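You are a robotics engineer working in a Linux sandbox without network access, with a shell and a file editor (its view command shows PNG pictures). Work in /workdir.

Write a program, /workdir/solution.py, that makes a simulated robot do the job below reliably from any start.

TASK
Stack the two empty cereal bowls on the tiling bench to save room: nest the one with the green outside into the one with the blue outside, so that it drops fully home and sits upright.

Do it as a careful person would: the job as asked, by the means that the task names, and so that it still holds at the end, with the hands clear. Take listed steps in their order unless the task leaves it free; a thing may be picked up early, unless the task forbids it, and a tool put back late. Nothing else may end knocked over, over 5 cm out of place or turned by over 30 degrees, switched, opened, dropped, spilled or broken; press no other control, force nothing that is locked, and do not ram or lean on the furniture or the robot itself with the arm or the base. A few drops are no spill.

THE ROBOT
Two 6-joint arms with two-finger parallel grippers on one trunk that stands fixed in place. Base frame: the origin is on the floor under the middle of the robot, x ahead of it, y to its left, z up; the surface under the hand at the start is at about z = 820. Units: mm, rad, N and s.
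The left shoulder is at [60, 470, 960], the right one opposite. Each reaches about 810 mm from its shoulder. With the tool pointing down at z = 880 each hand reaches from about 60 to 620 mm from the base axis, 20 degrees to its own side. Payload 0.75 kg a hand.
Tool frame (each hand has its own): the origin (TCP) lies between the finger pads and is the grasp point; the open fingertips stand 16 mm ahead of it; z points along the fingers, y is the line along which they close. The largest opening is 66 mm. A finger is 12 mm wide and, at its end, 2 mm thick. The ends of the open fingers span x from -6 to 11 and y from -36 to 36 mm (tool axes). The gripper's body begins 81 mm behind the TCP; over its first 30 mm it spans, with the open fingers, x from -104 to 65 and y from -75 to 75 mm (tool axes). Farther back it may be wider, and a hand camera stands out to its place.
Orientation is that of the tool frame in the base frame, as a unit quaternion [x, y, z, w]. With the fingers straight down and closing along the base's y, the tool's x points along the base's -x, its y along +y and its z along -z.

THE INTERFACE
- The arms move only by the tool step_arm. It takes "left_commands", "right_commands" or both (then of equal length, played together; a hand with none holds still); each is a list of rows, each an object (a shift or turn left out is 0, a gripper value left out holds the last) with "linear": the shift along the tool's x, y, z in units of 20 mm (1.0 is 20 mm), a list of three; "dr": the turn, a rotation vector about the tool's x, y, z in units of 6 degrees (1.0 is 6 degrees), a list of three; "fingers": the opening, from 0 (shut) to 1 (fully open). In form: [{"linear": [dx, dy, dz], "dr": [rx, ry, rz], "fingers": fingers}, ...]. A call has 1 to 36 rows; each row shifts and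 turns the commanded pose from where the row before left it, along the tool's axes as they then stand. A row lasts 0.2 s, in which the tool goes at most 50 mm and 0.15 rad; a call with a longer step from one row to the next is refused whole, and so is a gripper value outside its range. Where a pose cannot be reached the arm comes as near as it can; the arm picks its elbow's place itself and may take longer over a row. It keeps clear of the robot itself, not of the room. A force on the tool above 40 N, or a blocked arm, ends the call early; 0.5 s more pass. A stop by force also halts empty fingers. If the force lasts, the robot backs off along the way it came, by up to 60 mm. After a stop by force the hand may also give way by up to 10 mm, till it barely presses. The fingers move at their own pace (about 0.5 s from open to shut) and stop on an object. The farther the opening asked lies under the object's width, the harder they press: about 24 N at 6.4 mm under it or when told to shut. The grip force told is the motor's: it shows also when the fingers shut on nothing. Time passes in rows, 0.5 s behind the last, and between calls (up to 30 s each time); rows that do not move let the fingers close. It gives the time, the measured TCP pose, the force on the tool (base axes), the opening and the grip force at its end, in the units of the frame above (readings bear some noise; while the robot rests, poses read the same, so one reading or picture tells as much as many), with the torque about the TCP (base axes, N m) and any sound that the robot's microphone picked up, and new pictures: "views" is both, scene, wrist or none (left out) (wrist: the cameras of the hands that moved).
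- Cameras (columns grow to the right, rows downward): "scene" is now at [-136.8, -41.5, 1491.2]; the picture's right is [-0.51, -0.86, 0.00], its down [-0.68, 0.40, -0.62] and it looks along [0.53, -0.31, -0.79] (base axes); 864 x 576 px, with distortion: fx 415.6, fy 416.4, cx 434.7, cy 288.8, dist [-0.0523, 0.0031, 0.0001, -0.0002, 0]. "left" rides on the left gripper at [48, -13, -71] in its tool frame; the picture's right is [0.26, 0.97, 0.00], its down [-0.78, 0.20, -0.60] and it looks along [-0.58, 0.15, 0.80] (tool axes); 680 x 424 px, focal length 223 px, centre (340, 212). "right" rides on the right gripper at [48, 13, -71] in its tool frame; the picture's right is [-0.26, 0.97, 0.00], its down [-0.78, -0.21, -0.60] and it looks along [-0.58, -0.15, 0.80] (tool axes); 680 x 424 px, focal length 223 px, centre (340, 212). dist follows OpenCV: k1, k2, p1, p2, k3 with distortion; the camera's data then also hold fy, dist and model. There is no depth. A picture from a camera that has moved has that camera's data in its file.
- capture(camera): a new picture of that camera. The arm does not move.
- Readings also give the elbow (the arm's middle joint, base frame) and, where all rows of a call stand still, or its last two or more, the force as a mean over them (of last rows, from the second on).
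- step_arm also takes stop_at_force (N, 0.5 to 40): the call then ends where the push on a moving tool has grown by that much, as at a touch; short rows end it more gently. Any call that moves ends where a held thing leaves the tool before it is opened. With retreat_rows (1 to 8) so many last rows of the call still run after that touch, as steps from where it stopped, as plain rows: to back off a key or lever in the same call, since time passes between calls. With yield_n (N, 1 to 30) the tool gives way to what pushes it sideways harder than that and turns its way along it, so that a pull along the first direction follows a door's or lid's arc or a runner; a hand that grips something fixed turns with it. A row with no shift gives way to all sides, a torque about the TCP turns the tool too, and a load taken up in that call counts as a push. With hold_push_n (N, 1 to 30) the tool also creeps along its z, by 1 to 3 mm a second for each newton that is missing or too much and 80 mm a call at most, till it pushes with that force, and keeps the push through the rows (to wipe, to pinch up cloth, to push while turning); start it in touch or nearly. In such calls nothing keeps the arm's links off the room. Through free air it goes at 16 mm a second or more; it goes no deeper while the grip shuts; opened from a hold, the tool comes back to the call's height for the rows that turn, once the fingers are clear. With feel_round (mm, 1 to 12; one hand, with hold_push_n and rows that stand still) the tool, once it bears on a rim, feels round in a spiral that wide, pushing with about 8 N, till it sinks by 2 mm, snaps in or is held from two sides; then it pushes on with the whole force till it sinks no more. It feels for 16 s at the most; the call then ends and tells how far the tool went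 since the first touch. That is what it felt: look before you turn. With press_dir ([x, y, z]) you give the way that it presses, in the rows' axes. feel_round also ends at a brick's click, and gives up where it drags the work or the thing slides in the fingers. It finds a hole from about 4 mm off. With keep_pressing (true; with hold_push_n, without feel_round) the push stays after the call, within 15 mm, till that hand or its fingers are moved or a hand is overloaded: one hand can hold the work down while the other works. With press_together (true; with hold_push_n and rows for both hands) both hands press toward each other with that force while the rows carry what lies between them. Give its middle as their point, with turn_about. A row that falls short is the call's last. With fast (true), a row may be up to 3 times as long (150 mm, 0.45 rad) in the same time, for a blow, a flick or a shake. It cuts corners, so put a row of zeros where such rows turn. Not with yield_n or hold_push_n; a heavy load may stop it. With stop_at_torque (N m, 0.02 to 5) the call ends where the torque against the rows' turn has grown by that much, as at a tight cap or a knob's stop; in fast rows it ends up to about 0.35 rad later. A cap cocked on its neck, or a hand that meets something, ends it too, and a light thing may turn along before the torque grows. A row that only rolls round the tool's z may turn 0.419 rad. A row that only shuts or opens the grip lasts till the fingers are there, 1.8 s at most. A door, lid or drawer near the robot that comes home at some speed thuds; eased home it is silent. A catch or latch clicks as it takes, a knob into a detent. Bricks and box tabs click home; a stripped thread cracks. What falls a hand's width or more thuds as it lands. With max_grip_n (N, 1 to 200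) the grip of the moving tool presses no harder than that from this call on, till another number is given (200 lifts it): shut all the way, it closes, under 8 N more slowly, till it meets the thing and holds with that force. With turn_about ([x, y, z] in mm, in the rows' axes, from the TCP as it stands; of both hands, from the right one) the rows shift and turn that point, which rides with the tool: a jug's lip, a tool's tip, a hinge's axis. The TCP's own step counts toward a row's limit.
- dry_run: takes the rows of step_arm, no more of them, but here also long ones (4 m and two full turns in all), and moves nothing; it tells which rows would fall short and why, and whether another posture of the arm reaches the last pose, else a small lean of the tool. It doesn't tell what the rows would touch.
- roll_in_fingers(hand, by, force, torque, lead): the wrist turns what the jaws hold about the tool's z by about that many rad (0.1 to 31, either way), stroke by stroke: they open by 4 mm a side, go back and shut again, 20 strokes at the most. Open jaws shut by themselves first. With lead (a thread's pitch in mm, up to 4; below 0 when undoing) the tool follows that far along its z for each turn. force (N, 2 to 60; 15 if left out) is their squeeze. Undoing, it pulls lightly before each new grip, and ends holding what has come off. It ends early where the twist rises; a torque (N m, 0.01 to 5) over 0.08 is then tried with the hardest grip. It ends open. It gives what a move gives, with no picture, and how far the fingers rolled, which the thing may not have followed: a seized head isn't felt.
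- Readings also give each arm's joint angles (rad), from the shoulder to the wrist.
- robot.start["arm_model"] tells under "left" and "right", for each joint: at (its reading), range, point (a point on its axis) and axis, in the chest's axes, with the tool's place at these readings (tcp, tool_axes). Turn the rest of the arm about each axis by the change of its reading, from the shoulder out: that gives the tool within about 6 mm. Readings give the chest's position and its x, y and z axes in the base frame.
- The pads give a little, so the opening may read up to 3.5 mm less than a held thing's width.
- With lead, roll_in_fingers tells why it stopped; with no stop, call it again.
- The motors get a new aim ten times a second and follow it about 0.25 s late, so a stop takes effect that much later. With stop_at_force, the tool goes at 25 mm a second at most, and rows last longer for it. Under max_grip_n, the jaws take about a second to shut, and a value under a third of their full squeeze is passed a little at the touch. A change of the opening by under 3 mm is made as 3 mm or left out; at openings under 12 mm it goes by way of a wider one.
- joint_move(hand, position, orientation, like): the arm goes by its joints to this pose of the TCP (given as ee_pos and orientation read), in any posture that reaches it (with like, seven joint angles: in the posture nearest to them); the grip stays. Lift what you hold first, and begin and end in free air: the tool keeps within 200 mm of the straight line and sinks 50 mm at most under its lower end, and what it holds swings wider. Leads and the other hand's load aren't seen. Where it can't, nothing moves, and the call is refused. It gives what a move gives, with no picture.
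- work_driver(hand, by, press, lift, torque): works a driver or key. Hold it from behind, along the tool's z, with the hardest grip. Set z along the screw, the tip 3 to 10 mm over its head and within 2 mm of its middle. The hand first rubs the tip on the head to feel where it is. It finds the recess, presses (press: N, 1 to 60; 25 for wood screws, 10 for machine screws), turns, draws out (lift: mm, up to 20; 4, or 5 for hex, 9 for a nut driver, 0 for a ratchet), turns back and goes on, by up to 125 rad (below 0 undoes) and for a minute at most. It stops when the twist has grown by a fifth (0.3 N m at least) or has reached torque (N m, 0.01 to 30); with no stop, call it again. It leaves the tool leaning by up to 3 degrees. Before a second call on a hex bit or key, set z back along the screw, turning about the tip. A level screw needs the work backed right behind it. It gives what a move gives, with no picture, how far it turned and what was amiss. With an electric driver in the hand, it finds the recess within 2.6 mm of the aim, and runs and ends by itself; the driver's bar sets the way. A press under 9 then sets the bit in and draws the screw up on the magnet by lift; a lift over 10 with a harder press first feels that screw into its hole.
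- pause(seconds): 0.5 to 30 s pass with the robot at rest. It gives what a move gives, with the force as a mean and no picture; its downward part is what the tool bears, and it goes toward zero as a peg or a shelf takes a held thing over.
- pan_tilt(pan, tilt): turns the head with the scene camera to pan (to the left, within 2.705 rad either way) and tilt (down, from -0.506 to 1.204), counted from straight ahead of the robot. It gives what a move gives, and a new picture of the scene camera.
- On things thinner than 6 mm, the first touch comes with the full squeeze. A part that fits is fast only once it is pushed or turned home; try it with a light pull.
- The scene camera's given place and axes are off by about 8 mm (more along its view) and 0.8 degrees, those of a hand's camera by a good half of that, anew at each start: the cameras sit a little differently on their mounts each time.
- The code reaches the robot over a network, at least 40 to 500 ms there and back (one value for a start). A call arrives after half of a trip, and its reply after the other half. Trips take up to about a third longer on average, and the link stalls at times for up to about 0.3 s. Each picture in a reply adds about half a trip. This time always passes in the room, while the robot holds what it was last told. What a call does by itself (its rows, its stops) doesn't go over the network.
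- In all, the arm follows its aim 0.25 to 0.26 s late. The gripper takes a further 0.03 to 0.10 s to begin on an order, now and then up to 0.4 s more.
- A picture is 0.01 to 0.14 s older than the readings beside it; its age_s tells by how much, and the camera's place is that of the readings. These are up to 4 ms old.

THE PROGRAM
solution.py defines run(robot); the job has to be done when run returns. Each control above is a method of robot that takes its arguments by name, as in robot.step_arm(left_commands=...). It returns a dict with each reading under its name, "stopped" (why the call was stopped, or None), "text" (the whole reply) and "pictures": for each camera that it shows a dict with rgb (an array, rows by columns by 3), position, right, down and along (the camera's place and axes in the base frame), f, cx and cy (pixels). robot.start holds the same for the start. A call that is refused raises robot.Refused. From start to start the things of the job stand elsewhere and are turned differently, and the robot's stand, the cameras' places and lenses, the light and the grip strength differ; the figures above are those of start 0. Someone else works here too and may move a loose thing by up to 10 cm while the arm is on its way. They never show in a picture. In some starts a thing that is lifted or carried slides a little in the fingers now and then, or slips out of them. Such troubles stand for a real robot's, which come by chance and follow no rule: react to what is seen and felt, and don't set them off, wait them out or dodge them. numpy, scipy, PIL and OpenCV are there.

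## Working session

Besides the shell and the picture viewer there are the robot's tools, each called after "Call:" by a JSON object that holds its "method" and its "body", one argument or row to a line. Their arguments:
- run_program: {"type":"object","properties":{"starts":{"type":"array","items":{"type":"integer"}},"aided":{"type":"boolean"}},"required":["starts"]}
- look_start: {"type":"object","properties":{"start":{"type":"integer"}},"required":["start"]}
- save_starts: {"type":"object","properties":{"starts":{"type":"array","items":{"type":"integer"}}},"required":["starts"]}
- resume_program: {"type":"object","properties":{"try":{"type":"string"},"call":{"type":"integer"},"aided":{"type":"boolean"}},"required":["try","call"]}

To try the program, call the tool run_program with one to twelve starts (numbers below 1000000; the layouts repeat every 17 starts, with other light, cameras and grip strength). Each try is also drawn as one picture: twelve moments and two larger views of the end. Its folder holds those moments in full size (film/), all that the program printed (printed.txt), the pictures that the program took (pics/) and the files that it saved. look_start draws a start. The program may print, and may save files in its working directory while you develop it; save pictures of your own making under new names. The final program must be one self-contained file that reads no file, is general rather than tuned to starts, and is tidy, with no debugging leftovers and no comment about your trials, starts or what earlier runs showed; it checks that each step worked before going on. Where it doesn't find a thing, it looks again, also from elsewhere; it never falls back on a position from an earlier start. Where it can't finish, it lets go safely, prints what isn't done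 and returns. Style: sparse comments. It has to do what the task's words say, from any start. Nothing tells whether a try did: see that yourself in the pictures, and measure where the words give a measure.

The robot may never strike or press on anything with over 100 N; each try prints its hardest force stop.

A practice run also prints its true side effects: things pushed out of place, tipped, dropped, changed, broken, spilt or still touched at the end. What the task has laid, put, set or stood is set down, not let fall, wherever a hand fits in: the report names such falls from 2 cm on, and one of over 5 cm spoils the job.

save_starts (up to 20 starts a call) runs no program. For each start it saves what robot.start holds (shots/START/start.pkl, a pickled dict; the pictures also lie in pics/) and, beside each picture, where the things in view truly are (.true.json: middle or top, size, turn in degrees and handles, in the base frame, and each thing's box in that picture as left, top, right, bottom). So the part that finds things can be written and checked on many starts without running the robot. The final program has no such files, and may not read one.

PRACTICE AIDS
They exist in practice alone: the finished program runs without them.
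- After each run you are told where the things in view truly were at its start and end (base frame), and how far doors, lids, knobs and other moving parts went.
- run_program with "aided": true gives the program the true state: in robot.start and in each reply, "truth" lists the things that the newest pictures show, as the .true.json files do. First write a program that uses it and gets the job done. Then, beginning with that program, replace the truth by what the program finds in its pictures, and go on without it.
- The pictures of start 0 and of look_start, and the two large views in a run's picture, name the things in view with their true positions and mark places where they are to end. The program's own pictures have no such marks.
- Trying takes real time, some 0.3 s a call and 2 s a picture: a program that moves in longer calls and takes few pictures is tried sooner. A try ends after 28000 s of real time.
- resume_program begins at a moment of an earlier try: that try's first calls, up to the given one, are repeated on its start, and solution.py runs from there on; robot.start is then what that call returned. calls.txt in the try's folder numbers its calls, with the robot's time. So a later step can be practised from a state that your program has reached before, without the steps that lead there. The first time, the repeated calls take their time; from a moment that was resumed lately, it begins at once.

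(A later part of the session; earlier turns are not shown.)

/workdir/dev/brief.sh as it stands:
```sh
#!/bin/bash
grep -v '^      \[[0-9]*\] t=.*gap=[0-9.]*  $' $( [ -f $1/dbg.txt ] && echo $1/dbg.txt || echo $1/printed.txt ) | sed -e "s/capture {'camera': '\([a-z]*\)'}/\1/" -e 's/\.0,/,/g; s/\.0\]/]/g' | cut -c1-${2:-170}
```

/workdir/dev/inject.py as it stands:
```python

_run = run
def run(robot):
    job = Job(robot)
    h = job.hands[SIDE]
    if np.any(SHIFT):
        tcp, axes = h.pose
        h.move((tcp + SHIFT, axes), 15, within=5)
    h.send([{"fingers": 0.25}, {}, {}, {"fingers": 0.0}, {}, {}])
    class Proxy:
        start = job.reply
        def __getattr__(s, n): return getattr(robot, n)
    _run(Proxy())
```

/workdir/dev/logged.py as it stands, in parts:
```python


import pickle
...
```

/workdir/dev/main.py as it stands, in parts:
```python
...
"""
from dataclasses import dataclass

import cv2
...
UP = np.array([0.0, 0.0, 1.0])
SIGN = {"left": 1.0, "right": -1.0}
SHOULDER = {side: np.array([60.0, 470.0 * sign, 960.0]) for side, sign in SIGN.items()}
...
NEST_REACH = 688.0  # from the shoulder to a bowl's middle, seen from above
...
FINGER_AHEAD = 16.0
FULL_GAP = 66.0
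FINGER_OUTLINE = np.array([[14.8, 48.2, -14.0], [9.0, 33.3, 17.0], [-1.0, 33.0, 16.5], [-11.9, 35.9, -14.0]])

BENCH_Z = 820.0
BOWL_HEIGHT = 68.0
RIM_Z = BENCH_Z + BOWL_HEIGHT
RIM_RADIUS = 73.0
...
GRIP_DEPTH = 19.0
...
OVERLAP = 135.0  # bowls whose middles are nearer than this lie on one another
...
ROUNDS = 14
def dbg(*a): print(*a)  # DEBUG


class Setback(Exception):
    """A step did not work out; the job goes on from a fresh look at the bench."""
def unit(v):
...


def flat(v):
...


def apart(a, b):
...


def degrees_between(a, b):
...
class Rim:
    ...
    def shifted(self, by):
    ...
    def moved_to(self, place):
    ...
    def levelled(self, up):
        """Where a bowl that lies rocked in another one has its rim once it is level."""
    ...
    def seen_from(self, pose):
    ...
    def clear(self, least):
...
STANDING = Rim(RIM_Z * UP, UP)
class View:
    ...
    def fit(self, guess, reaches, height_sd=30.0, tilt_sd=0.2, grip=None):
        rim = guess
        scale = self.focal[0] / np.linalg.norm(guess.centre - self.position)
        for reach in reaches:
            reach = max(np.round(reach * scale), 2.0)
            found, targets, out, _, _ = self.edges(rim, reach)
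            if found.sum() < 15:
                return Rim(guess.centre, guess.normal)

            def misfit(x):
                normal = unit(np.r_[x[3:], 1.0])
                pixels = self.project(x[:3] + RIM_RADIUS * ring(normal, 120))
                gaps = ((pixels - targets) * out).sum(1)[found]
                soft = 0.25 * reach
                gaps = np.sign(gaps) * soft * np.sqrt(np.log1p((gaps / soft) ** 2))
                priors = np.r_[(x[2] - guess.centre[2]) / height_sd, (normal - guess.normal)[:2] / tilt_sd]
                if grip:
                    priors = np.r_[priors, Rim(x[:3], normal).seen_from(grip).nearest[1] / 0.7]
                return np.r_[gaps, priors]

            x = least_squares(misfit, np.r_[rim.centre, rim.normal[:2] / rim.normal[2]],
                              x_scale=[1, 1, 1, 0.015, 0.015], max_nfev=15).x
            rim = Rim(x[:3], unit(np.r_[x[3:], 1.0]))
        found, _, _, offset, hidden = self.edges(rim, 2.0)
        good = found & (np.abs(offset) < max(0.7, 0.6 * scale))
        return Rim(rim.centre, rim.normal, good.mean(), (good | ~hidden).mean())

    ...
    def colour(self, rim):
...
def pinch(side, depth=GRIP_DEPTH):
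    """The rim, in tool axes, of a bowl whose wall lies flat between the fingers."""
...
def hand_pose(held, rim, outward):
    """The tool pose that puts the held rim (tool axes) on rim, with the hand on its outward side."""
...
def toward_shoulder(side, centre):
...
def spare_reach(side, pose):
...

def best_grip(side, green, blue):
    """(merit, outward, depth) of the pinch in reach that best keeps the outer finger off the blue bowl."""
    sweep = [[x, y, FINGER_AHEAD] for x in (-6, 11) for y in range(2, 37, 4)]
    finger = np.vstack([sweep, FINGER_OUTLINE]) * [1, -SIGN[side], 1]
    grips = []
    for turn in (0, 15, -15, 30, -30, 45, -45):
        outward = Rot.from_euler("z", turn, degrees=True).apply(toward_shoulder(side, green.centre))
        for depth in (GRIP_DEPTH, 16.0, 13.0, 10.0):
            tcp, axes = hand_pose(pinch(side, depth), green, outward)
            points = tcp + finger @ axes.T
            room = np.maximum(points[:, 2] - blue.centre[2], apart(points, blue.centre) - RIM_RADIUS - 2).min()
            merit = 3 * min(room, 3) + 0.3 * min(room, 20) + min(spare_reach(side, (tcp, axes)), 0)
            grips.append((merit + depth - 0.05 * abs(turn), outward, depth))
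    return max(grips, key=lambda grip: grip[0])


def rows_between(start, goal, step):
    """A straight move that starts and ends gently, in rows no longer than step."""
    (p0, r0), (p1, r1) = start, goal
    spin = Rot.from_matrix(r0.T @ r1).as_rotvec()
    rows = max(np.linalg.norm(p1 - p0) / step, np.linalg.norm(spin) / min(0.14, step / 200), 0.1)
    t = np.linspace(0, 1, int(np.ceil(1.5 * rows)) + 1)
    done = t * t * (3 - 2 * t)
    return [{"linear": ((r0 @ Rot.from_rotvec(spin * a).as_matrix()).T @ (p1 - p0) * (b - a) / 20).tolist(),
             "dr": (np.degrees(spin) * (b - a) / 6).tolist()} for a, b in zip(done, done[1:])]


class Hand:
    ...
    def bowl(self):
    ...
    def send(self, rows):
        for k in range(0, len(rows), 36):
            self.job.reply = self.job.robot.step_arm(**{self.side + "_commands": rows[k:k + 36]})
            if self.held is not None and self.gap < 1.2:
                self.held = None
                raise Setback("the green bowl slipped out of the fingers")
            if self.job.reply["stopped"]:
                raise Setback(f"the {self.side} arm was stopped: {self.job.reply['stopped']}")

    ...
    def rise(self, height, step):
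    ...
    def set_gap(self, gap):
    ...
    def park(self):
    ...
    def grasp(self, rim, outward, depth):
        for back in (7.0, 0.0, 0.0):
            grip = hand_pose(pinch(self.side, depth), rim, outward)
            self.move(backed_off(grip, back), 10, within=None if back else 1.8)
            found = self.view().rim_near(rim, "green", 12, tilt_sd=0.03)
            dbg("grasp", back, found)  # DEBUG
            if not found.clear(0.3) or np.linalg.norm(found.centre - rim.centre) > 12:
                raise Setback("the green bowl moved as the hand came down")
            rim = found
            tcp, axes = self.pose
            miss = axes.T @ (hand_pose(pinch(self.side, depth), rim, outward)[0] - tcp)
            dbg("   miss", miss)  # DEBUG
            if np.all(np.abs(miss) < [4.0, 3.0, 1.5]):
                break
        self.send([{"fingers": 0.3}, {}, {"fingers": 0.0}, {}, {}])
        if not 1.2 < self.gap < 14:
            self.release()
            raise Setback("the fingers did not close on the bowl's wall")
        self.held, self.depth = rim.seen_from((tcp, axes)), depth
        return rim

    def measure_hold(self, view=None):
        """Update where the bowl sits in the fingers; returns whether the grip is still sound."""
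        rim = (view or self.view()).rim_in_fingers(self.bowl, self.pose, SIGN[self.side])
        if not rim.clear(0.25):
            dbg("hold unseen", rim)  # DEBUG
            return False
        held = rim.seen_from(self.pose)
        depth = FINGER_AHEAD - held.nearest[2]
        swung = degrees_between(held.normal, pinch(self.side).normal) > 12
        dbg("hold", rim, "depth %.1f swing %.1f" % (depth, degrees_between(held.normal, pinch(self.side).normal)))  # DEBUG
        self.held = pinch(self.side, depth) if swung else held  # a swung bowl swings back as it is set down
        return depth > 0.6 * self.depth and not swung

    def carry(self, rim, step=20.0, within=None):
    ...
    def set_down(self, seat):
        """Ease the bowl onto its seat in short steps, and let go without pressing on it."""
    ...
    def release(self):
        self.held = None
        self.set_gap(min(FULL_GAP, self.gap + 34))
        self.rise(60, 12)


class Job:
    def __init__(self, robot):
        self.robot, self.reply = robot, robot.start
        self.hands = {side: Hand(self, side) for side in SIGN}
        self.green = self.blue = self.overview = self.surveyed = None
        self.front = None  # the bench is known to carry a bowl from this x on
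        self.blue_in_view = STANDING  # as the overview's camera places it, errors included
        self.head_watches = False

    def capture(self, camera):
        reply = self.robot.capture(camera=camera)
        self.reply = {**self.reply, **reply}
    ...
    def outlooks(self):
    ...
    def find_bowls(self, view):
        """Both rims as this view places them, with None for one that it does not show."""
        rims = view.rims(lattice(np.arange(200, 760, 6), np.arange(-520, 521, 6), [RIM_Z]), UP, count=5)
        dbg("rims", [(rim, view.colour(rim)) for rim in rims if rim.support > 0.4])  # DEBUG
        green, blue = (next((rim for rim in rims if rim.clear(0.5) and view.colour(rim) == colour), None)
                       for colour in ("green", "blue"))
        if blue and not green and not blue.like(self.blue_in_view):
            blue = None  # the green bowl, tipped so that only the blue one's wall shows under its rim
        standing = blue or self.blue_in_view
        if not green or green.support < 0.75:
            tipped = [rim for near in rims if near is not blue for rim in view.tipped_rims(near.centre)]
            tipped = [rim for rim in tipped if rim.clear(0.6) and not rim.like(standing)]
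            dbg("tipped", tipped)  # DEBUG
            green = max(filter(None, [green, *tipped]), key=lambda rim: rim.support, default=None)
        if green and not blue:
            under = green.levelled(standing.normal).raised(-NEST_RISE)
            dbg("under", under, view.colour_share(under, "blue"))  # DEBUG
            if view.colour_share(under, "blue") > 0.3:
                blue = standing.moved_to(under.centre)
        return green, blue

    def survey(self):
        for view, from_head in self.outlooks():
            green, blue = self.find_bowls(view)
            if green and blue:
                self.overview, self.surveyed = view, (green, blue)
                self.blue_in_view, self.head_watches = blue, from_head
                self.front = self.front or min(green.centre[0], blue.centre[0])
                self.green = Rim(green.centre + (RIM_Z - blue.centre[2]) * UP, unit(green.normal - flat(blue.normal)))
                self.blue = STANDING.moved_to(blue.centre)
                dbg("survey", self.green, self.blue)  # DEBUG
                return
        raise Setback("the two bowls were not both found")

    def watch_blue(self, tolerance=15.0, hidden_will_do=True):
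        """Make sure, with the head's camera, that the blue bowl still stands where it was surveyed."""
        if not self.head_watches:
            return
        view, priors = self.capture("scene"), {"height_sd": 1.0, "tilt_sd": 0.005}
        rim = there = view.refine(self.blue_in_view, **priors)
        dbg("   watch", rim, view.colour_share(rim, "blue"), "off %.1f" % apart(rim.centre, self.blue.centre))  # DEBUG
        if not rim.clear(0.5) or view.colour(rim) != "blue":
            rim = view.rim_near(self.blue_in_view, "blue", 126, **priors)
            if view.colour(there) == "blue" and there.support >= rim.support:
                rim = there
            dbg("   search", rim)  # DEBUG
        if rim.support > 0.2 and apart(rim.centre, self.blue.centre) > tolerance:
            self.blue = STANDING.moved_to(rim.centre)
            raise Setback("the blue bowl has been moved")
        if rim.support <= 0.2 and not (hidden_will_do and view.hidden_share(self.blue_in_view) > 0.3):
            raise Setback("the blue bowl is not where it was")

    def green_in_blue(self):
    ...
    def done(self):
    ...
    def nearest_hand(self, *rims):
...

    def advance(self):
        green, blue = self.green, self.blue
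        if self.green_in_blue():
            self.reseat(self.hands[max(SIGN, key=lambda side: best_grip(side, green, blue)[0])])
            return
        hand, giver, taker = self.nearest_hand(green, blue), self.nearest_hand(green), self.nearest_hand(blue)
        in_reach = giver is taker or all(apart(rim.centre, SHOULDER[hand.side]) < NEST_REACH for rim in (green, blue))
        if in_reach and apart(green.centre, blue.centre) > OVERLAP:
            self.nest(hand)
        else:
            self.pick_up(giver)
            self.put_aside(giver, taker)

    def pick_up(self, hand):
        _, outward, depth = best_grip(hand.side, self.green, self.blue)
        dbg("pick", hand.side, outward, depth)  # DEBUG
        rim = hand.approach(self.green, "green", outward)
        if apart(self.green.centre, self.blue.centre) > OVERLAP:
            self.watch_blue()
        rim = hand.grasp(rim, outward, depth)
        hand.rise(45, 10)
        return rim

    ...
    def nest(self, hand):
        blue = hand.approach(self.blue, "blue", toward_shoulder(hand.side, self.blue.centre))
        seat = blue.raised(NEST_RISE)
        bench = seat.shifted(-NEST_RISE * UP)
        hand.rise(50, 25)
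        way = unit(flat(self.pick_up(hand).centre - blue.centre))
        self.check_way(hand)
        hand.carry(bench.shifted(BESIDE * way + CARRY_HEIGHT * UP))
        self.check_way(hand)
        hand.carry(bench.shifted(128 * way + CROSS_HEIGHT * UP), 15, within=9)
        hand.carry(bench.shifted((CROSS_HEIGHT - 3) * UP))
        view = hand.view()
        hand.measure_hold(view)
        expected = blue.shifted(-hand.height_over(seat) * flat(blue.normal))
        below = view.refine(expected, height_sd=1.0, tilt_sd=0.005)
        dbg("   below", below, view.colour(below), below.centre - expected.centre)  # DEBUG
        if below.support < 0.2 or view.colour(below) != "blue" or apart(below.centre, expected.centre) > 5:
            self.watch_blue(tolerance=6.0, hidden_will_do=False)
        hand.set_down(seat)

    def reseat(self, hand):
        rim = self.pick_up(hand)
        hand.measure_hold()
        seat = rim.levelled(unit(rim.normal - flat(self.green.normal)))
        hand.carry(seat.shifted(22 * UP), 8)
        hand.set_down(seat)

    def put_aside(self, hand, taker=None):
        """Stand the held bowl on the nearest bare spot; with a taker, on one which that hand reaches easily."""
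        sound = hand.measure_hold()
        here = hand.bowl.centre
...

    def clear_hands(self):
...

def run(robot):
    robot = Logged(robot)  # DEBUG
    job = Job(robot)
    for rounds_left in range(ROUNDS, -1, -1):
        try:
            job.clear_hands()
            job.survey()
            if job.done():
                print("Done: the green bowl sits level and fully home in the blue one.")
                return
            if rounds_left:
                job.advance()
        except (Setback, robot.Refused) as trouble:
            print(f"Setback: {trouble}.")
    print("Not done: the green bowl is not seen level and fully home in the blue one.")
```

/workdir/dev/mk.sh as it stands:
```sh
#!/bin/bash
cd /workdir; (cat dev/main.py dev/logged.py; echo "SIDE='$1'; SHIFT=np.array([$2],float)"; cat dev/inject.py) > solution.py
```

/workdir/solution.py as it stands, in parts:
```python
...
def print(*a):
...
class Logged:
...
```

```bash
cd /workdir; bash dev/brief.sh runs/012_start22 330 | head -14; python3 dev/mont.py runs/012_start22 $(grep -E 'pan_tilt|capture' runs/012_start22/dbg.txt | head -6 | sed -E 's/^ *\[([0-9]+)\].*/\1/' | sed -n '1p;2p;5p;6p' | tr '\n' ' ')
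```

```text
      [3] pan_tilt {'pan': 0, 'tilt': 0.85} [([429, -48, 867], 29)]
rims [(<[415.7 -66.  905.1] n=[-10.1 -25.5] sup=1.00/1.00>, 'green'), (<[415.7 -66.  905.2] n=[-10.1 -25.5] sup=1.00/1.00>, 'green'), (<[415.8 -66.  905. ] n=[-10.2 -25.5] sup=1.00/1.00>, 'green')]
under <[409.  -82.9 874.4] n=[0. 0.] sup=0.00/1.00> 0.0
      [4] pan_tilt {'pan': 0.4, 'tilt': 0.95} [([429, -48, 867], 29)]
rims [(<[415.6 -62.2 907.9] n=[-10.4 -25.9] sup=0.98/0.99>, 'green')]
under <[408.7 -79.3 877. ] n=[0. 0.] sup=0.00/1.00> 0.0
      [5] pan_tilt {'pan': -0.4, 'tilt': 0.95} [([429, -48, 867], 29)]
rims [(<[414.1 -67.6 899. ] n=[ -9.5 -25.4] sup=0.95/1.00>, 'green'), (<[413.9 -67.5 899.2] n=[ -9.5 -25.4] sup=0.95/1.00>, 'green')]
under <[407.7 -84.4 868.5] n=[0. 0.] sup=0.00/1.00> 0.0
      [6] pan_tilt {'pan': 0, 'tilt': 1.15} [([429, -48, 867], 29)]
rims [(<[415.7 -63.  900.3] n=[-10.1 -25.2] sup=0.96/1.00>, 'green'), (<[415.8 -63.  900.2] n=[-10.1 -25.2] sup=0.96/1.00>, 'green')]
under <[409.1 -79.7 869.7] n=[0. 0.] sup=0.00/1.00> 0.0
      [8] left [([429, -48, 867], 29), ([439, 50, 868], 48)]
mount [ 6.4 -1.9 -4.6]
```

View /workdir/viz/z.png

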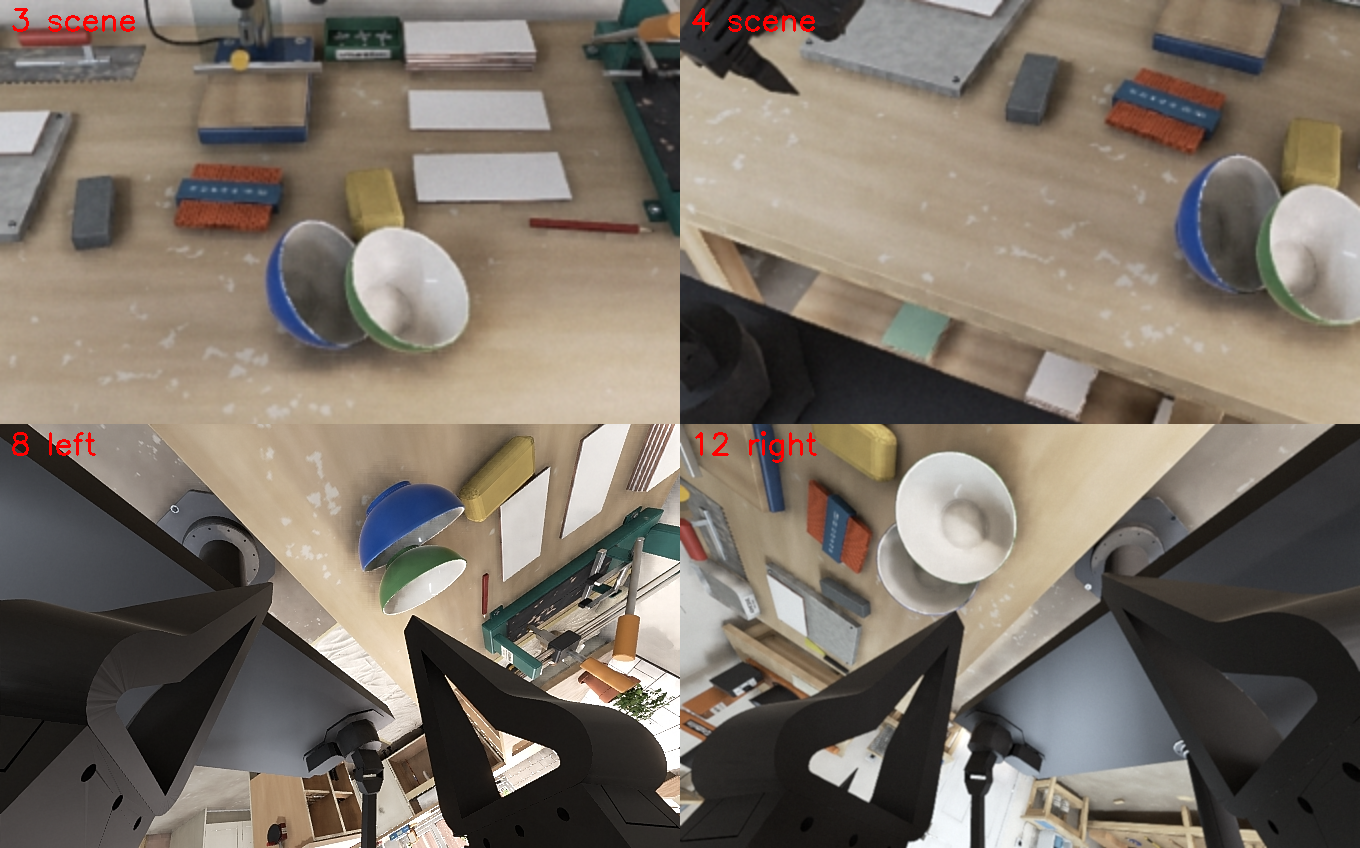

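```bash
cd /workdir; cp dev/main.py dev/main_v3.py; python3 - <<'EOF'
s=open('dev/main.py').read()
def rep(a,b):
    global s
    assert s.count(a)==1,(s.count(a),a)
    s=s.replace(a,b)
rep("from dataclasses import dataclass\n","from contextlib import suppress\nfrom dataclasses import dataclass\n")
rep("""[-11.9, 35.9, -14.0]])
""","""[-11.9, 35.9, -14.0]])
BODY_CORNERS = np.array([[x, y, -81.0] for x in (-104, 65) for y in (-75, 75)])
""")
old=s[s.index("def best_grip("):s.index("def rows_between")]
rep(old,'''def best_grip(side, green, blue):
    """(merit, outward, depth) of the pinch in reach that best keeps the hand off the blue bowl and the bench."""
    sweep = [[x, y, FINGER_AHEAD] for x in (-6, 11) for y in range(2, 37, 4)]
    outline = np.vstack([sweep, FINGER_OUTLINE, BODY_CORNERS]) * [1, -SIGN[side], 1]
    grips = []
    for turn in range(-75, 76, 15):
        outward = Rot.from_euler("z", turn, degrees=True).apply(toward_shoulder(side, green.centre))
        for depth in (GRIP_DEPTH, 16.0, 13.0, 10.0):
            tcp, axes = hand_pose(pinch(side, depth), green, outward)
            points = tcp + outline @ axes.T
            room = np.maximum(points[:, 2] - blue.centre[2], apart(points, blue.centre) - RIM_RADIUS - 2).min()
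            room = min(room, points[:, 2].min() - BENCH_Z - 12)
            merit = 3 * min(room, 3) + 0.3 * min(room, 20) + min(spare_reach(side, (tcp, axes)), 0)
            grips.append((merit + depth - 0.05 * abs(turn) - 0.3 * max(abs(turn) - 45, 0), outward, depth))
    return max(grips, key=lambda grip: grip[0])


''')
rep("""        self.rise(60, 12)

""","""        self.rise(60, 12)

    def give_up(self):
        \"\"\"Lower a held bowl where it is, let go even if the arm is stopped on the way, and stand clear.\"\"\"
        with suppress(Setback, self.job.robot.Refused):
            if self.held is not None:
                self.set_down(self.standing.moved_to(self.bowl.centre))
        with suppress(Setback, self.job.robot.Refused):
            if self.held is not None:
                self.release()
            self.park()

""")
rep("""        self.head_watches = False

""","""        self.head_watches = False
        self.doubted = False  # whether a nesting was already broken off for want of a sight of the blue bowl

""")
rep("""            blue = None  # the green bowl, tipped so that only the blue one's wall shows under its rim
""","""            blue = None  # the green bowl, tipped so that only the blue one's wall shows under its rim
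        elif blue and degrees_between(blue.normal, UP) > 8:
            blue = self.blue_in_view.moved_to(blue.centre)  # held tipped by the green one
""")
rep("""                blue = standing.moved_to(under.centre)
""","""                blue = standing.moved_to(under.centre)
            elif degrees_between(green.normal, standing.normal) > 12:
                blue = standing.moved_to(green.centre - 120 * unit(flat(green.normal)))  # what it leans on
""")
old=s[s.index("    def survey(self):"):s.index("    def watch_blue")]
rep(old,'''    def survey(self):
        """Look from one place after another until a view shows both bowls; returns whether one did."""
        for view, from_head in self.outlooks():
            green, blue = self.find_bowls(view)
            if green and blue:
                self.overview, self.surveyed, self.head_watches = view, (green, blue), from_head
                if from_head:
                    self.blue_in_view = blue
                self.front = self.front or min(green.centre[0], blue.centre[0])
                self.green = Rim(green.centre + (RIM_Z - blue.centre[2]) * UP, unit(green.normal - flat(blue.normal)))
                self.blue = STANDING.moved_to(blue.centre)
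                dbg("survey", self.green, self.blue)  # DEBUG
                return True
        return False

''')
old=s[s.index("    def advance(self):"):s.index("    def pick_up")]
rep(old,'''    def advance(self):
        green, blue = self.green, self.blue
        hand, giver, taker = self.nearest_hand(green, blue), self.nearest_hand(green), self.nearest_hand(blue)
        if apart(green.centre, blue.centre) < OVERLAP:
            self.put_right(self.hands[max(SIGN, key=lambda side: best_grip(side, green, blue)[0])])
        elif giver is taker or all(apart(rim.centre, SHOULDER[hand.side]) < NEST_REACH for rim in (green, blue)):
            self.nest(hand)
        else:
            self.pick_up(giver)
            self.put_aside(giver, taker)

''')
rep("""        if below.support < 0.2 or view.colour(below) != "blue" or apart(below.centre, expected.centre) > 5:
            self.watch_blue(tolerance=6.0, hidden_will_do=False)
""","""        if below.support < 0.15 or view.colour(below) != "blue" or apart(below.centre, expected.centre) > 5:
            hidden_will_do, self.doubted = self.doubted, True
            self.watch_blue(6.0, hidden_will_do)
""")
old=s[s.index("    def reseat(self, hand):"):s.index("    def put_aside")]
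rep(old,'''    def put_right(self, hand):
        """Seat a green bowl anew that lies askew in the blue one, or lift off one that leans on it."""
        rim = self.pick_up(hand)
        if not self.green_in_blue():
            self.put_aside(hand)
            return
        hand.measure_hold()
        seat = rim.levelled(unit(rim.normal - flat(self.green.normal)))
        hand.carry(seat.shifted(22 * UP), 8)
        hand.set_down(seat)

''')
old=s[s.index("def run(robot):"):]
rep(old,'''def run(robot):
    robot = Logged(robot)  # DEBUG
    job = Job(robot)
    undone = "the green bowl is not seen level and fully home in the blue one"
    for rounds_left in range(ROUNDS, -1, -1):
        try:
            job.clear_hands()
            if not any(job.survey() for _ in range(2)):
                undone = "the two bowls were not both found, so they are not known to be stacked"
                break
            if job.done():
                print("Done: the green bowl sits level and fully home in the blue one.")
                return
            if rounds_left:
                job.advance()
        except (Setback, robot.Refused) as trouble:
            print(f"Setback: {trouble}.")
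    for hand in job.hands.values():
        hand.give_up()
    print(f"Not done: {undone}.")
''')
open('dev/main.py','w').write(s)
EOF
bash dev/mk.sh right 12,55,0; python3 -c "import ast;ast.parse(open('/workdir/solution.py').read())"
```

```text
(no output)
```

Call:
{"method": "resume_program", "body": {
  "try": "010_start22",
  "call": 31,
  "aided": true
}}

```text
start 22: the program ran to its end; ended at 185 s after 81 calls; force stops 0; side effects: none; picture: runs/013_start22/film.png
truly, at the start (base frame, mm): cereal bowl middle [434.0, -157.0, 854.0], turned -156.0 degrees; cereal bowl top [448.0, 83.0, 828.0], turned 65.0 degrees; cereal bowl middle [448.0, 83.0, 854.0], turned 65.0 degrees; carpenter pencil middle [590.0, -309.0, 824.0], turned -96.0 degrees; tile cutter scoring handle middle [675.0, -490.0, 1051.0], slid to -0.0 (shut 0.0, open 4.0); tile cutter carriage middle [675.0, -490.0, 960.0], slid to 0.0 (shut 0.0, open 205.0); grout sponge middle [620.0, -25.0, 840.0]; contour gauge finger 20 middle [644.0, 111.0, 830.0], slid to -0.0 (shut -36.0, open 36.0); contour gauge finger 19 middle [645.0, 117.0, 830.0], slid to -0.0 (shut -36.0, open 36.0); contour gauge finger 18 middle [645.0, 123.0, 830.0], slid to -0.0 (shut -36.0, open 36.0); contour gauge finger 17 middle [646.0, 130.0, 830.0], slid to -0.0 (shut -36.0, open 36.0); contour gauge finger 16 middle [646.0, 136.0, 830.0], slid to -0.0 (shut -36.0, open 36.0); contour gauge finger 15 middle [647.0, 142.0, 830.0], slid to -0.0 (shut -36.0, open 36.0); contour gauge finger 14 middle [648.0, 148.0, 830.0], slid to -0.0 (shut -36.0, open 36.0); contour gauge finger 13 middle [648.0, 154.0, 830.0], slid to -0.0 (shut -36.0, open 36.0); contour gauge finger 12 middle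 [649.0, 160.0, 830.0], slid to -0.0 (shut -36.0, open 36.0)
truly, at the end (base frame, mm): cereal bowl middle [444.0, 89.0, 879.0], turned -65.0 degrees; cereal bowl top [445.0, 89.0, 828.0], turned 71.0 degrees; tile cutter scoring handle middle [675.0, -490.0, 1051.0], slid to -0.0 (shut 0.0, open 4.0); tile cutter carriage middle [675.0, -490.0, 960.0], slid to 0.0 (shut 0.0, open 205.0); carpenter pencil middle [590.0, -309.0, 824.0], turned -96.0 degrees; rubbing stone middle [620.0, 350.0, 832.0], turned -170.0 degrees; cereal bowl middle [445.0, 89.0, 854.0], turned 71.0 degrees
truly, parts that move: tile cutter scoring handle slides from 0 (shut) to 4 (open) mm: -0 at the start, -0 to -0 on the way, -0 at the end; tile cutter carriage slides from 0 (shut) to 205 (open) mm: 0 at the start, 0 to 0 on the way, 0 at the end; contour gauge finger 20 slides from -36 (shut) to 36 (open) mm: -0 at the start, -0 to -0 on the way, -0 at the end; contour gauge finger 19 slides from -36 (shut) to 36 (open) mm: -0 at the start, -0 to -0 on the way, -0 at the end; contour gauge finger 18 slides from -36 (shut) to 36 (open) mm: -0 at the start, -0 to -0 on the way, -0 at the end; contour gauge finger 17 slides from -36 (shut) to 36 (open) mm: -0 at the start, -0 to -0 on the way, -0 at the end; contour gauge finger 16 slides from -36 (shut) to 36 (open) mm: -0 at the start, -0 to -0 on the way, -0 at the end; contour gauge finger 15 slides from -36 (shut) to 36 (open) mm: -0 at the start, -0 to -0 on the way, -0 at the end
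Setback: the green bowl slipped out of the fingers.
Setback: the green bowl slipped out of the fingers.
Done: the green bowl sits level and fully home in the blue one.
```

```bash
cd /workdir; grep -vE '^rims|watch|search' runs/013_start22/dbg.txt | sed -e "s/capture {'camera': '\([a-z]*\)'}/\1/" -e 's/\.0,/,/g; s/\.0\]/]/g' | cut -c1-135 | awk '/Setback/{n++} n<2 || /Setback|survey|pick|pan_tilt/' | head -70
```

```text
      [1] t=53.5 r n=3 p=[398.7 -46.6 997.4] F=[-10.1 -10.1  -7.5] gap=0.0  
      [2] t=57.2 r n=15 p=[ 291.8 -410.9 1100.4] F=[8.9 4.7 4.1] gap=0.0  
      [3] pan_tilt {'pan': 0, 'tilt': 0.85} [([429, -48, 867], 29)]
under <[408.9 -82.8 874.4] n=[0. 0.] sup=0.00/1.00> 0.0
survey <[415.7 -65.9 905.1] n=[-10.3 -25.5] sup=0.00/1.00> <[460.6  45.4 888. ] n=[0. 0.] sup=0.00/1.00>
pick left [-0.6  0.8  0. ] 19.0
      [4] t=63.6 l n=16 p=[325.6  -5.3 995.5] F=[-6.7 20.3 -4.3] gap=65.9  
      [5] left [([429, -48, 867], 29), ([439, 50, 868], 48)]
mount [ 6.9 -2.4 -4.9]
approach green 85.0 <[421.4 -50.  891.1] n=[ -7.2 -28.2] sup=0.91/0.93>
      [6] t=66.4 l n=6 p=[356.8   1.5 945.8] F=[-8.7 17.5 -1.2] gap=65.9  
      [7] left [([429, -48, 867], 29), ([439, 50, 868], 48)]
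approach green 36.0 <[424.1 -52.2 892.1] n=[ -7.2 -28.1] sup=0.84/0.85>
      [8] t=69.3 l n=7 p=[374.4   0.4 917.6] F=[-12.3  21.8  -1.5] gap=65.9  
      [9] left [([429, -48, 867], 29), ([439, 50, 868], 48)]
grasp 7.0 <[425.7 -53.6 892.8] n=[ -7.2 -28. ] sup=0.84/0.84>
   miss [1.9 4.8 6. ]
      [10] t=71.0 l n=3 p=[382.2  -2.4 912.7] F=[-14.4  28.3  -4.5] gap=65.9  
      [11] t=72.1 l n=2 p=[382.7  -1.3 911.9] F=[  5.6 -10.    4.9] gap=65.9  
      [12] t=73.2 l n=2 p=[381.3  -0.2 906.1] F=[  9.9 -16.2   2.9] gap=65.9  
      [13] t=74.4 l n=3 p=[379.4  -0.2 904.3] F=[  6.9 -12.   -1.9] gap=65.9  
      [14] left [([429, -48, 867], 29), ([439, 50, 868], 48)]
grasp 0.0 <[426.4 -54.3 892.8] n=[ -7.2 -28. ] sup=0.84/0.85>
   miss [ 4.   1.9 -7.5]
      [15] t=76.1 l n=3 p=[379.4  -0.6 904.7] F=[ 2.6 -4.4 -6.7] gap=65.9  
      [16] t=77.4 l n=3 p=[380.2  -2.8 913.1] F=[-1.4  3.  -7.4] gap=65.9  
      [17] left [([429, -48, 867], 29), ([439, 50, 868], 48)]
grasp 0.0 <[425.9 -54.  892.8] n=[ -7.2 -28. ] sup=0.85/0.85>
   miss [ 0.9 -0.8  0.9]
      [18] t=80.0 l n=5 p=[379.9  -3.3 913.5] F=[ 2.6 -4.8 -0.1] gap=3.8  
      [19] t=82.4 l n=8 p=[379.9  -1.6 970.3] F=[ 3.2 -7.8  0.7] gap=0.0 stopped in row 7 (left hand): the held thing left the tool; th
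Setback: the green bowl slipped out of the fingers.
      [20] t=83.2 l n=3 p=[379.9  -0.6 959.6] F=[ 0.7 -1.9 -6.2] gap=0.0  ['left hand out of reach, approached as far as the arm can: r
      [21] t=87.1 l n=16 p=[ 288.3  416.2 1105.3] F=[10.  -2.8  6.8] gap=0.0  
      [22] pan_tilt {'pan': 0, 'tilt': 0.85} [([429, -46, 868], 38)]
tipped [<[420.  -70.  901.5] n=[ -6.3 -33.8] sup=0.99/1.00>, <[437.3  39.3 887.7] n=[-45.7  31.9] sup=0.73/0.97>, <[444.6  34.6 885.4] 
under <[415.8 -92.4 868. ] n=[0. 0.] sup=0.00/1.00> 0.0
survey <[420.  -70.  901.5] n=[ -6.3 -33.8] sup=0.00/1.00> <[442.  48. 888.] n=[0. 0.] sup=0.00/1.00>
pick right [-1.  -0.1  0. ] 19.0
      [23] t=95.7 r n=3 p=[ 290.1 -412.4 1100.2] F=[ 1.1 -1.3 -0.7] gap=65.9  
      [24] t=99.0 r n=13 p=[ 312.9 -116.8  948.8] F=[ -5.3 -11.    1.1] gap=65.9  
      [25] right [([429, -46, 868], 38), ([440, 59, 868], 41)]
mount [ 3.2 -3.2 -2.5]
approach green 85.0 <[428.1 -78.  889.3] n=[ -5.8 -34.7] sup=0.82/0.93>
      [26] t=101.9 r n=6 p=[341.2 -92.5 908. ] F=[-7.3 -8.2  3.8] gap=65.9  
      [27] right [([429, -46, 868], 38), ([440, 59, 868], 41)]
approach green 36.0 <[429.1 -75.6 890.2] n=[ -5.5 -34.7] sup=0.79/0.87>
      [28] t=104.7 r n=6 p=[354.4 -75.7 884.7] F=[-8.4 -7.3  4.8] gap=65.9  
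      [29] right [([429, -46, 868], 38), ([440, 59, 868], 41)]
grasp 7.0 <[429.2 -74.  891.3] n=[ -5.3 -35.1] sup=0.72/0.84>
   miss [-2.2 -1.1  6.2]
      [30] t=106.4 r n=3 p=[358.5 -70.9 882. ] F=[-7.5 -8.6  5.2] gap=65.9  
      [31] right [([429, -46, 868], 38), ([440, 59, 868], 41)]
grasp 0.0 <[429.2 -73.5 891.4] n=[ -5.2 -35. ] sup=0.72/0.88>
   miss [-0.7  0.8  0.1]
      [32] t=108.9 r n=5 p=[359.7 -69.5 882.9] F=[-6.9 -7.1  6. ] gap=4.2  
      [33] t=111.2 r n=8 p=[358.3 -73.1 906.6] F=[  0.3   1.3 -11.7] gap=3.8  
      [34] right [([429, -46, 864], 22), ([445, 89, 854], 0)]
hold <[435.1 -66.4 891.6] n=[  4.8 -21.3] sup=0.78/0.79> depth 5.2 swing 17.3
put aside <[ 435.7 -140.   888. ] n=[0. 0.] sup=0.00/1.00> 70.61512653964586 [1.]
      [35] t=117.1 r n=22 p=[ 376.6 -108.7  967.7] F=[1.8 0.5 1.2] gap=0.0 stopped in row 14 (right hand): the held thing left the tool
Setback: the green bowl slipped out of the fingers.
      [38] pan_tilt {'pan': 0, 'tilt': 0.85} [([400, -85, 854], 0), ([445, 89, 854], 0)]
survey <[398.7 -87.3 892.9] n=[1.1 0.9] sup=0.00/1.00> <[445.5  84.5 888. ] n=[0. 0.] sup=0.00/1.00>
pick left [-0.5  0.9  0. ] 19.0
      [79] pan_tilt {'pan': 0, 'tilt': 0.85} [([444, 89, 879], 0), ([445, 89, 854], 0)]
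survey <[443.5  84.4 913.2] n=[0.2 0.5] sup=0.00/1.00> <[444.4  84.2 888. ] n=[0. 0.] sup=0.00/1.00>
```

```bash
cd /workdir; sed -i 's/return depth > 0.6 \* self.depth and not swung/return depth > 0.75 * self.depth and not swung/' dev/main.py; bash dev/mk.sh right 18,85,-20
```

```text
(no output)
```

Call:
{"method": "resume_program", "body": {
  "try": "010_start22",
  "call": 31,
  "aided": true
}}

```text
start 22: the program ran to its end; ended at 289 s after 159 calls; force stops 0; side effects: none; picture: runs/014_start22/film.png
truly, at the start (base frame, mm): cereal bowl middle [434.0, -157.0, 854.0], turned -156.0 degrees; cereal bowl top [448.0, 83.0, 828.0], turned 65.0 degrees; cereal bowl middle [448.0, 83.0, 854.0], turned 65.0 degrees; carpenter pencil middle [590.0, -309.0, 824.0], turned -96.0 degrees; tile cutter scoring handle middle [675.0, -490.0, 1051.0], slid to -0.0 (shut 0.0, open 4.0); tile cutter carriage middle [675.0, -490.0, 960.0], slid to 0.0 (shut 0.0, open 205.0); grout sponge middle [620.0, -25.0, 840.0]; contour gauge finger 20 middle [644.0, 111.0, 830.0], slid to -0.0 (shut -36.0, open 36.0); contour gauge finger 19 middle [645.0, 117.0, 830.0], slid to -0.0 (shut -36.0, open 36.0); contour gauge finger 18 middle [645.0, 123.0, 830.0], slid to -0.0 (shut -36.0, open 36.0); contour gauge finger 17 middle [646.0, 130.0, 830.0], slid to -0.0 (shut -36.0, open 36.0); contour gauge finger 16 middle [646.0, 136.0, 830.0], slid to -0.0 (shut -36.0, open 36.0); contour gauge finger 15 middle [647.0, 142.0, 830.0], slid to -0.0 (shut -36.0, open 36.0); contour gauge finger 14 middle [648.0, 148.0, 830.0], slid to -0.0 (shut -36.0, open 36.0); contour gauge finger 13 middle [648.0, 154.0, 830.0], slid to -0.0 (shut -36.0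, open 36.0); contour gauge finger 12 middle [649.0, 160.0, 830.0], slid to -0.0 (shut -36.0, open 36.0)
truly, at the end (base frame, mm): cereal bowl middle [446.0, 80.0, 879.0], turned -154.0 degrees; cereal bowl top [448.0, 83.0, 828.0], turned 64.0 degrees; tile cutter scoring handle middle [675.0, -490.0, 1051.0], slid to -0.0 (shut 0.0, open 4.0); tile cutter carriage middle [675.0, -490.0, 960.0], slid to 0.0 (shut 0.0, open 205.0); carpenter pencil middle [590.0, -309.0, 824.0], turned -96.0 degrees; rubbing stone middle [620.0, 350.0, 832.0], turned -170.0 degrees; cereal bowl middle [448.0, 83.0, 854.0], turned 64.0 degrees
truly, parts that move: tile cutter scoring handle slides from 0 (shut) to 4 (open) mm: -0 at the start, -0 to -0 on the way, -0 at the end; tile cutter carriage slides from 0 (shut) to 205 (open) mm: 0 at the start, 0 to 0 on the way, 0 at the end; contour gauge finger 20 slides from -36 (shut) to 36 (open) mm: -0 at the start, -0 to -0 on the way, -0 at the end; contour gauge finger 19 slides from -36 (shut) to 36 (open) mm: -0 at the start, -0 to -0 on the way, -0 at the end; contour gauge finger 18 slides from -36 (shut) to 36 (open) mm: -0 at the start, -0 to -0 on the way, -0 at the end; contour gauge finger 17 slides from -36 (shut) to 36 (open) mm: -0 at the start, -0 to -0 on the way, -0 at the end; contour gauge finger 16 slides from -36 (shut) to 36 (open) mm: -0 at the start, -0 to -0 on the way, -0 at the end; contour gauge finger 15 slides from -36 (shut) to 36 (open) mm: -0 at the start, -0 to -0 on the way, -0 at the end
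Setback: the green bowl is not where it was.
Setback: the green bowl no longer sits well in the fingers.
Setback: the green bowl no longer sits well in the fingers.
Done: the green bowl sits level and fully home in the blue one.
```

```bash
cd /workdir; bash dev/brief.sh runs/014_start22 150 | grep -vE '^rims|watch|search|miss|^grasp|above|scene' | awk '/^      \[[0-9]+\] (left|right)/{t=$0; sub(/^ +/,"",t); next} /^hold/{ if (h++ % 3) next} {print $0 (t&&/^hold|^approach/? "  T:" t : ""); t=""}' | cut -c1-170 | head -60
```

```text
      [3] pan_tilt {'pan': 0, 'tilt': 0.85} [([366, -406, 1059], 7), ([448, 83, 854], 0)]
tipped []
      [4] pan_tilt {'pan': 0.4, 'tilt': 0.95} [([365, -407, 1058], 7), ([448, 83, 854], 0)]
tipped []
      [5] pan_tilt {'pan': -0.4, 'tilt': 0.95} [([364, -407, 1058], 7), ([448, 83, 854], 0)]
tipped [<[442.5  76.8 875.9] n=[-55.9 -12.1] sup=0.97/1.00>]
survey <[442.5  76.8 883.6] n=[-55.5 -13.8] sup=0.00/1.00> <[446.9  77.8 888. ] n=[0. 0.] sup=0.00/1.00>
pick right [-0.9  0.3  0. ] 19.0
      [6] t=78.7 r n=3 p=[ 289.3 -412.5 1096.6] F=[6.8 0.4 2.8] gap=65.9  ['heard: thud']
      [7] t=83.7 r n=23 p=[313.4  94.5 883.2] F=[ -1.  -24.7   7. ] gap=65.9  ['right hand out of reach, approached as far as the arm can: row 21 (row
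mount [ 3.4 -4.  -2.4]
approach green 85.0 <[  0.   0. 888.] n=[0. 0.] sup=0.00/1.00>
Setback: the green bowl is not where it was.
      [11] pan_tilt {'pan': 0, 'tilt': 0.85} [([364, -386, 854], 0), ([448, 83, 854], 0)]
survey <[ 365.6 -387.7  896. ] n=[0.5 0.1] sup=0.00/1.00> <[450.9  78.8 888. ] n=[0. 0.] sup=0.00/1.00>
approach blue 85.0 <[449.6  76.5 889.5] n=[2.4 0.1] sup=0.80/0.90>  T:[13] right [([364, -386, 854], 0), ([448, 83, 854], 0)]
approach blue 36.0 <[451.1  77.2 888.8] n=[ 2.4 -0.1] sup=0.81/0.86>  T:[15] right [([364, -386, 854], 0), ([448, 83, 854], 0)]
pick right [-1.  -0.3  0. ] 19.0
approach green 85.0 <[ 362.6 -387.6  886.8] n=[ 0.6 -1.2] sup=0.92/0.94>  T:[18] right [([364, -386, 854], 0), ([448, 83, 854], 0)]
approach green 36.0 <[ 363.9 -389.5  886.8] n=[ 0.8 -1.2] sup=0.88/0.90>  T:[20] right [([364, -386, 854], 0), ([448, 83, 854], 0)]
hold <[ 362.4 -388.5  925.9] n=[2.5 0.1] sup=0.62/0.72> depth 18.9 swing 1.5  T:[33] right [([360, -386, 893], 2), ([448, 83, 854], 0)]
Setback: the green bowl no longer sits well in the fingers.
put aside <[ 432.5 -120.   886.8] n=[ 0.8 -1.2] sup=0.00/1.00> 12.371469161234895 [1.]
hold <[ 432.9 -116.3  912. ] n=[ 0.7 -1.2] sup=0.68/0.68> depth 13.3 swing 3.2  T:[39] right [([430, -110, 878], 1), ([448, 83, 854], 0)]
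hold <[ 433.3 -120.6  888.3] n=[ 0.7 -1.1] sup=0.65/0.70> depth 13.9 swing 3.3  T:[45] right [([430, -114, 855], 1), ([448, 83, 854], 0)]
hold <[ 432.7 -121.   889.8] n=[-1.1 -3.1] sup=0.65/0.67> depth 14.0 swing 0.8  T:[51] right [([430, -113, 856], 4), ([448, 83, 854], 0)]
hold <[ 432.6 -120.2  889.8] n=[-0.6 -2.6] sup=0.65/0.68> depth 14.0 swing 4.1  T:[57] right [([430, -113, 856], 3), ([448, 83, 854], 0)]
      [64] pan_tilt {'pan': 0, 'tilt': 0.85} [([432, -112, 854], 0), ([448, 83, 854], 0)]
survey <[ 425.6 -113.5  895.7] n=[ 0.5 -1.1] sup=0.00/1.00> <[447.2  78.3 888. ] n=[0. 0.] sup=0.00/1.00>
approach blue 85.0 <[449.8  76.6 888.9] n=[2.5 0. ] sup=0.82/0.91>  T:[67] right [([432, -112, 854], 0), ([448, 83, 854], 0)]
approach blue 36.0 <[451.1  77.3 888.9] n=[ 2.4 -0.1] sup=0.75/0.85>  T:[69] right [([432, -112, 854], 0), ([448, 83, 854], 0)]
pick right [-0.7 -0.7  0. ] 19.0
approach green 85.0 <[ 432.8 -116.3  886.8] n=[ 0.8 -1.2] sup=0.87/0.87>  T:[72] right [([432, -112, 854], 0), ([448, 83, 854], 0)]
approach green 36.0 <[ 434.  -116.8  887. ] n=[ 1.1 -0.8] sup=0.85/0.87>  T:[74] right [([432, -112, 854], 0), ([448, 83, 854], 0)]
Setback: the green bowl no longer sits well in the fingers.
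hold <[ 441.  -116.2  929.5] n=[2.3 0.1] sup=0.68/0.69> depth 12.9 swing 1.8  T:[87] right [([438, -111, 896], 1), ([448, 83, 854], 0)]
put aside <[ 442.5 -120.   887. ] n=[ 1.1 -0.8] sup=0.00/1.00> 4.0936346558760475 [1.]
hold <[ 444.2 -121.9  892.8] n=[ 0.9 -0.5] sup=0.67/0.68> depth 12.7 swing 2.1  T:[93] right [([441, -116, 859], 1), ([448, 83, 854], 0)]
hold <[ 441.7 -119.9  889.1] n=[-0.2 -2. ] sup=0.66/0.68> depth 12.6 swing 0.4  T:[99] right [([439, -113, 855], 2), ([448, 83, 854], 0)]
hold <[ 442.6 -119.1  888.3] n=[ 1.  -1.1] sup=0.68/0.70> depth 12.5 swing 1.4  T:[105] right [([440, -113, 854], 1), ([448, 83, 854], 0)]
      [114] pan_tilt {'pan': 0, 'tilt': 0.85} [([438, -117, 854], 0), ([448, 83, 854], 0)]
survey <[ 434.  -118.5  893.3] n=[ 0.5 -0.5] sup=0.00/1.00> <[446.7  78.1 888. ] n=[0. 0.] sup=0.00/1.00>
approach blue 85.0 <[449.8  76.4 889.2] n=[2.3 0.1] sup=0.84/0.92>  T:[117] right [([438, -117, 854], 0), ([448, 83, 854], 0)]
approach blue 36.0 <[451.1  77.1 888.7] n=[ 2.4 -0.1] sup=0.82/0.87>  T:[119] right [([438, -117, 854], 0), ([448, 83, 854], 0)]
pick right [-0.7 -0.7  0. ] 19.0
approach green 85.0 <[ 438.7 -121.6  886.6] n=[ 0.9 -1.2] sup=0.85/0.89>  T:[122] right [([438, -117, 854], 0), ([448, 83, 854], 0)]
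approach green 36.0 <[ 439.9 -121.9  887.2] n=[ 1.1 -0.8] sup=0.86/0.87>  T:[124] right [([438, -117, 854], 0), ([448, 83, 854], 0)]
hold <[ 443.2 -119.   931.2] n=[2.4 0.2] sup=0.69/0.69> depth 20.1 swing 0.7  T:[142] right [([440, -114, 898], 1), ([448, 83, 854], 0)]
   below <[449.7  78.6 888.3] n=[ 2.4 -0.1] sup=0.33/0.76> blue [ 0.7  1.4 -0.4]
hold <[451.3  76.5 913.9] n=[2.3 0.4] sup=0.67/0.67> depth 19.8 swing 0.9  T:[151] right [([447, 81, 880], 1), ([448, 83, 854], 0)]
      [157] pan_tilt {'pan': 0, 'tilt': 0.85} [([446, 80, 879], 0), ([448, 83, 854], 0)]
under <[445.6  75.8 887.1] n=[-1.4  1.3] sup=0.00/1.00> 0.5966374
survey <[444.9  76.2 912.7] n=[0.1 0.2] sup=0.00/1.00> <[445.6  75.8 888. ] n=[0. 0.] sup=0.00/1.00>
Done: the green bowl sits level and fully home in the blue one.
```

```bash
cd /workdir; python3 - <<'EOF'
s=open('dev/main.py').read()
def rep(a,b):
    global s
    assert s.count(a)==1,(s.count(a),a)
    s=s.replace(a,b)
rep("""            if found.sum() < 15:
                return""","""            if found.sum() < 15 or rim.normal[2] < 0.6:  # a steep fit is a rim's mirror image
                return""")
rep("""            if self.held is not None and self.gap < 1.2:
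                self.held = None
                raise Setback("the green bowl slipped out of the fingers")
""","""            if self.held is not None and not WALL_GAPS[0] < self.gap < WALL_GAPS[1]:
                self.held = None
                if self.gap <= WALL_GAPS[0]:
                    raise Setback("the green bowl slipped out of the fingers")
""")
rep("""        self.send([{"fingers": 0.3}, {}, {"fingers": 0.0}, {}, {}])
        if not 1.2 < self.gap < 14:
            self.release()
            raise Setback("the fingers did not close on the bowl's wall")
        self.held, self.depth = rim.seen_from((tcp, axes)), depth
""","""        self.held, self.depth = rim.seen_from(self.pose), depth
        self.send([{"fingers": 0.3}, {}, {"fingers": 0.0}, {}, {}])
        if self.held is None:
            self.release()
            raise Setback("the fingers did not close on the bowl's wall")
""")
rep("""        self.held = None
        self.set_gap(min""","""        self.set_gap(min""")
rep("""FULL_GAP = 66.0
""","""FULL_GAP = 66.0
WALL_GAPS = (1.2, 14.0)  # the fingers stop between these openings on a bowl's wall
""")
open('dev/main.py','w').write(s)
EOF
sed -i 's/{"fingers": 0.25}, {}, {}, {"fingers": 0.0}/{"fingers": 0.6}, {}, {}, {}, {}, {"fingers": 0.0}/' dev/inject.py; bash dev/mk.sh right 18,85,-20
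```

```text
(no output)
```

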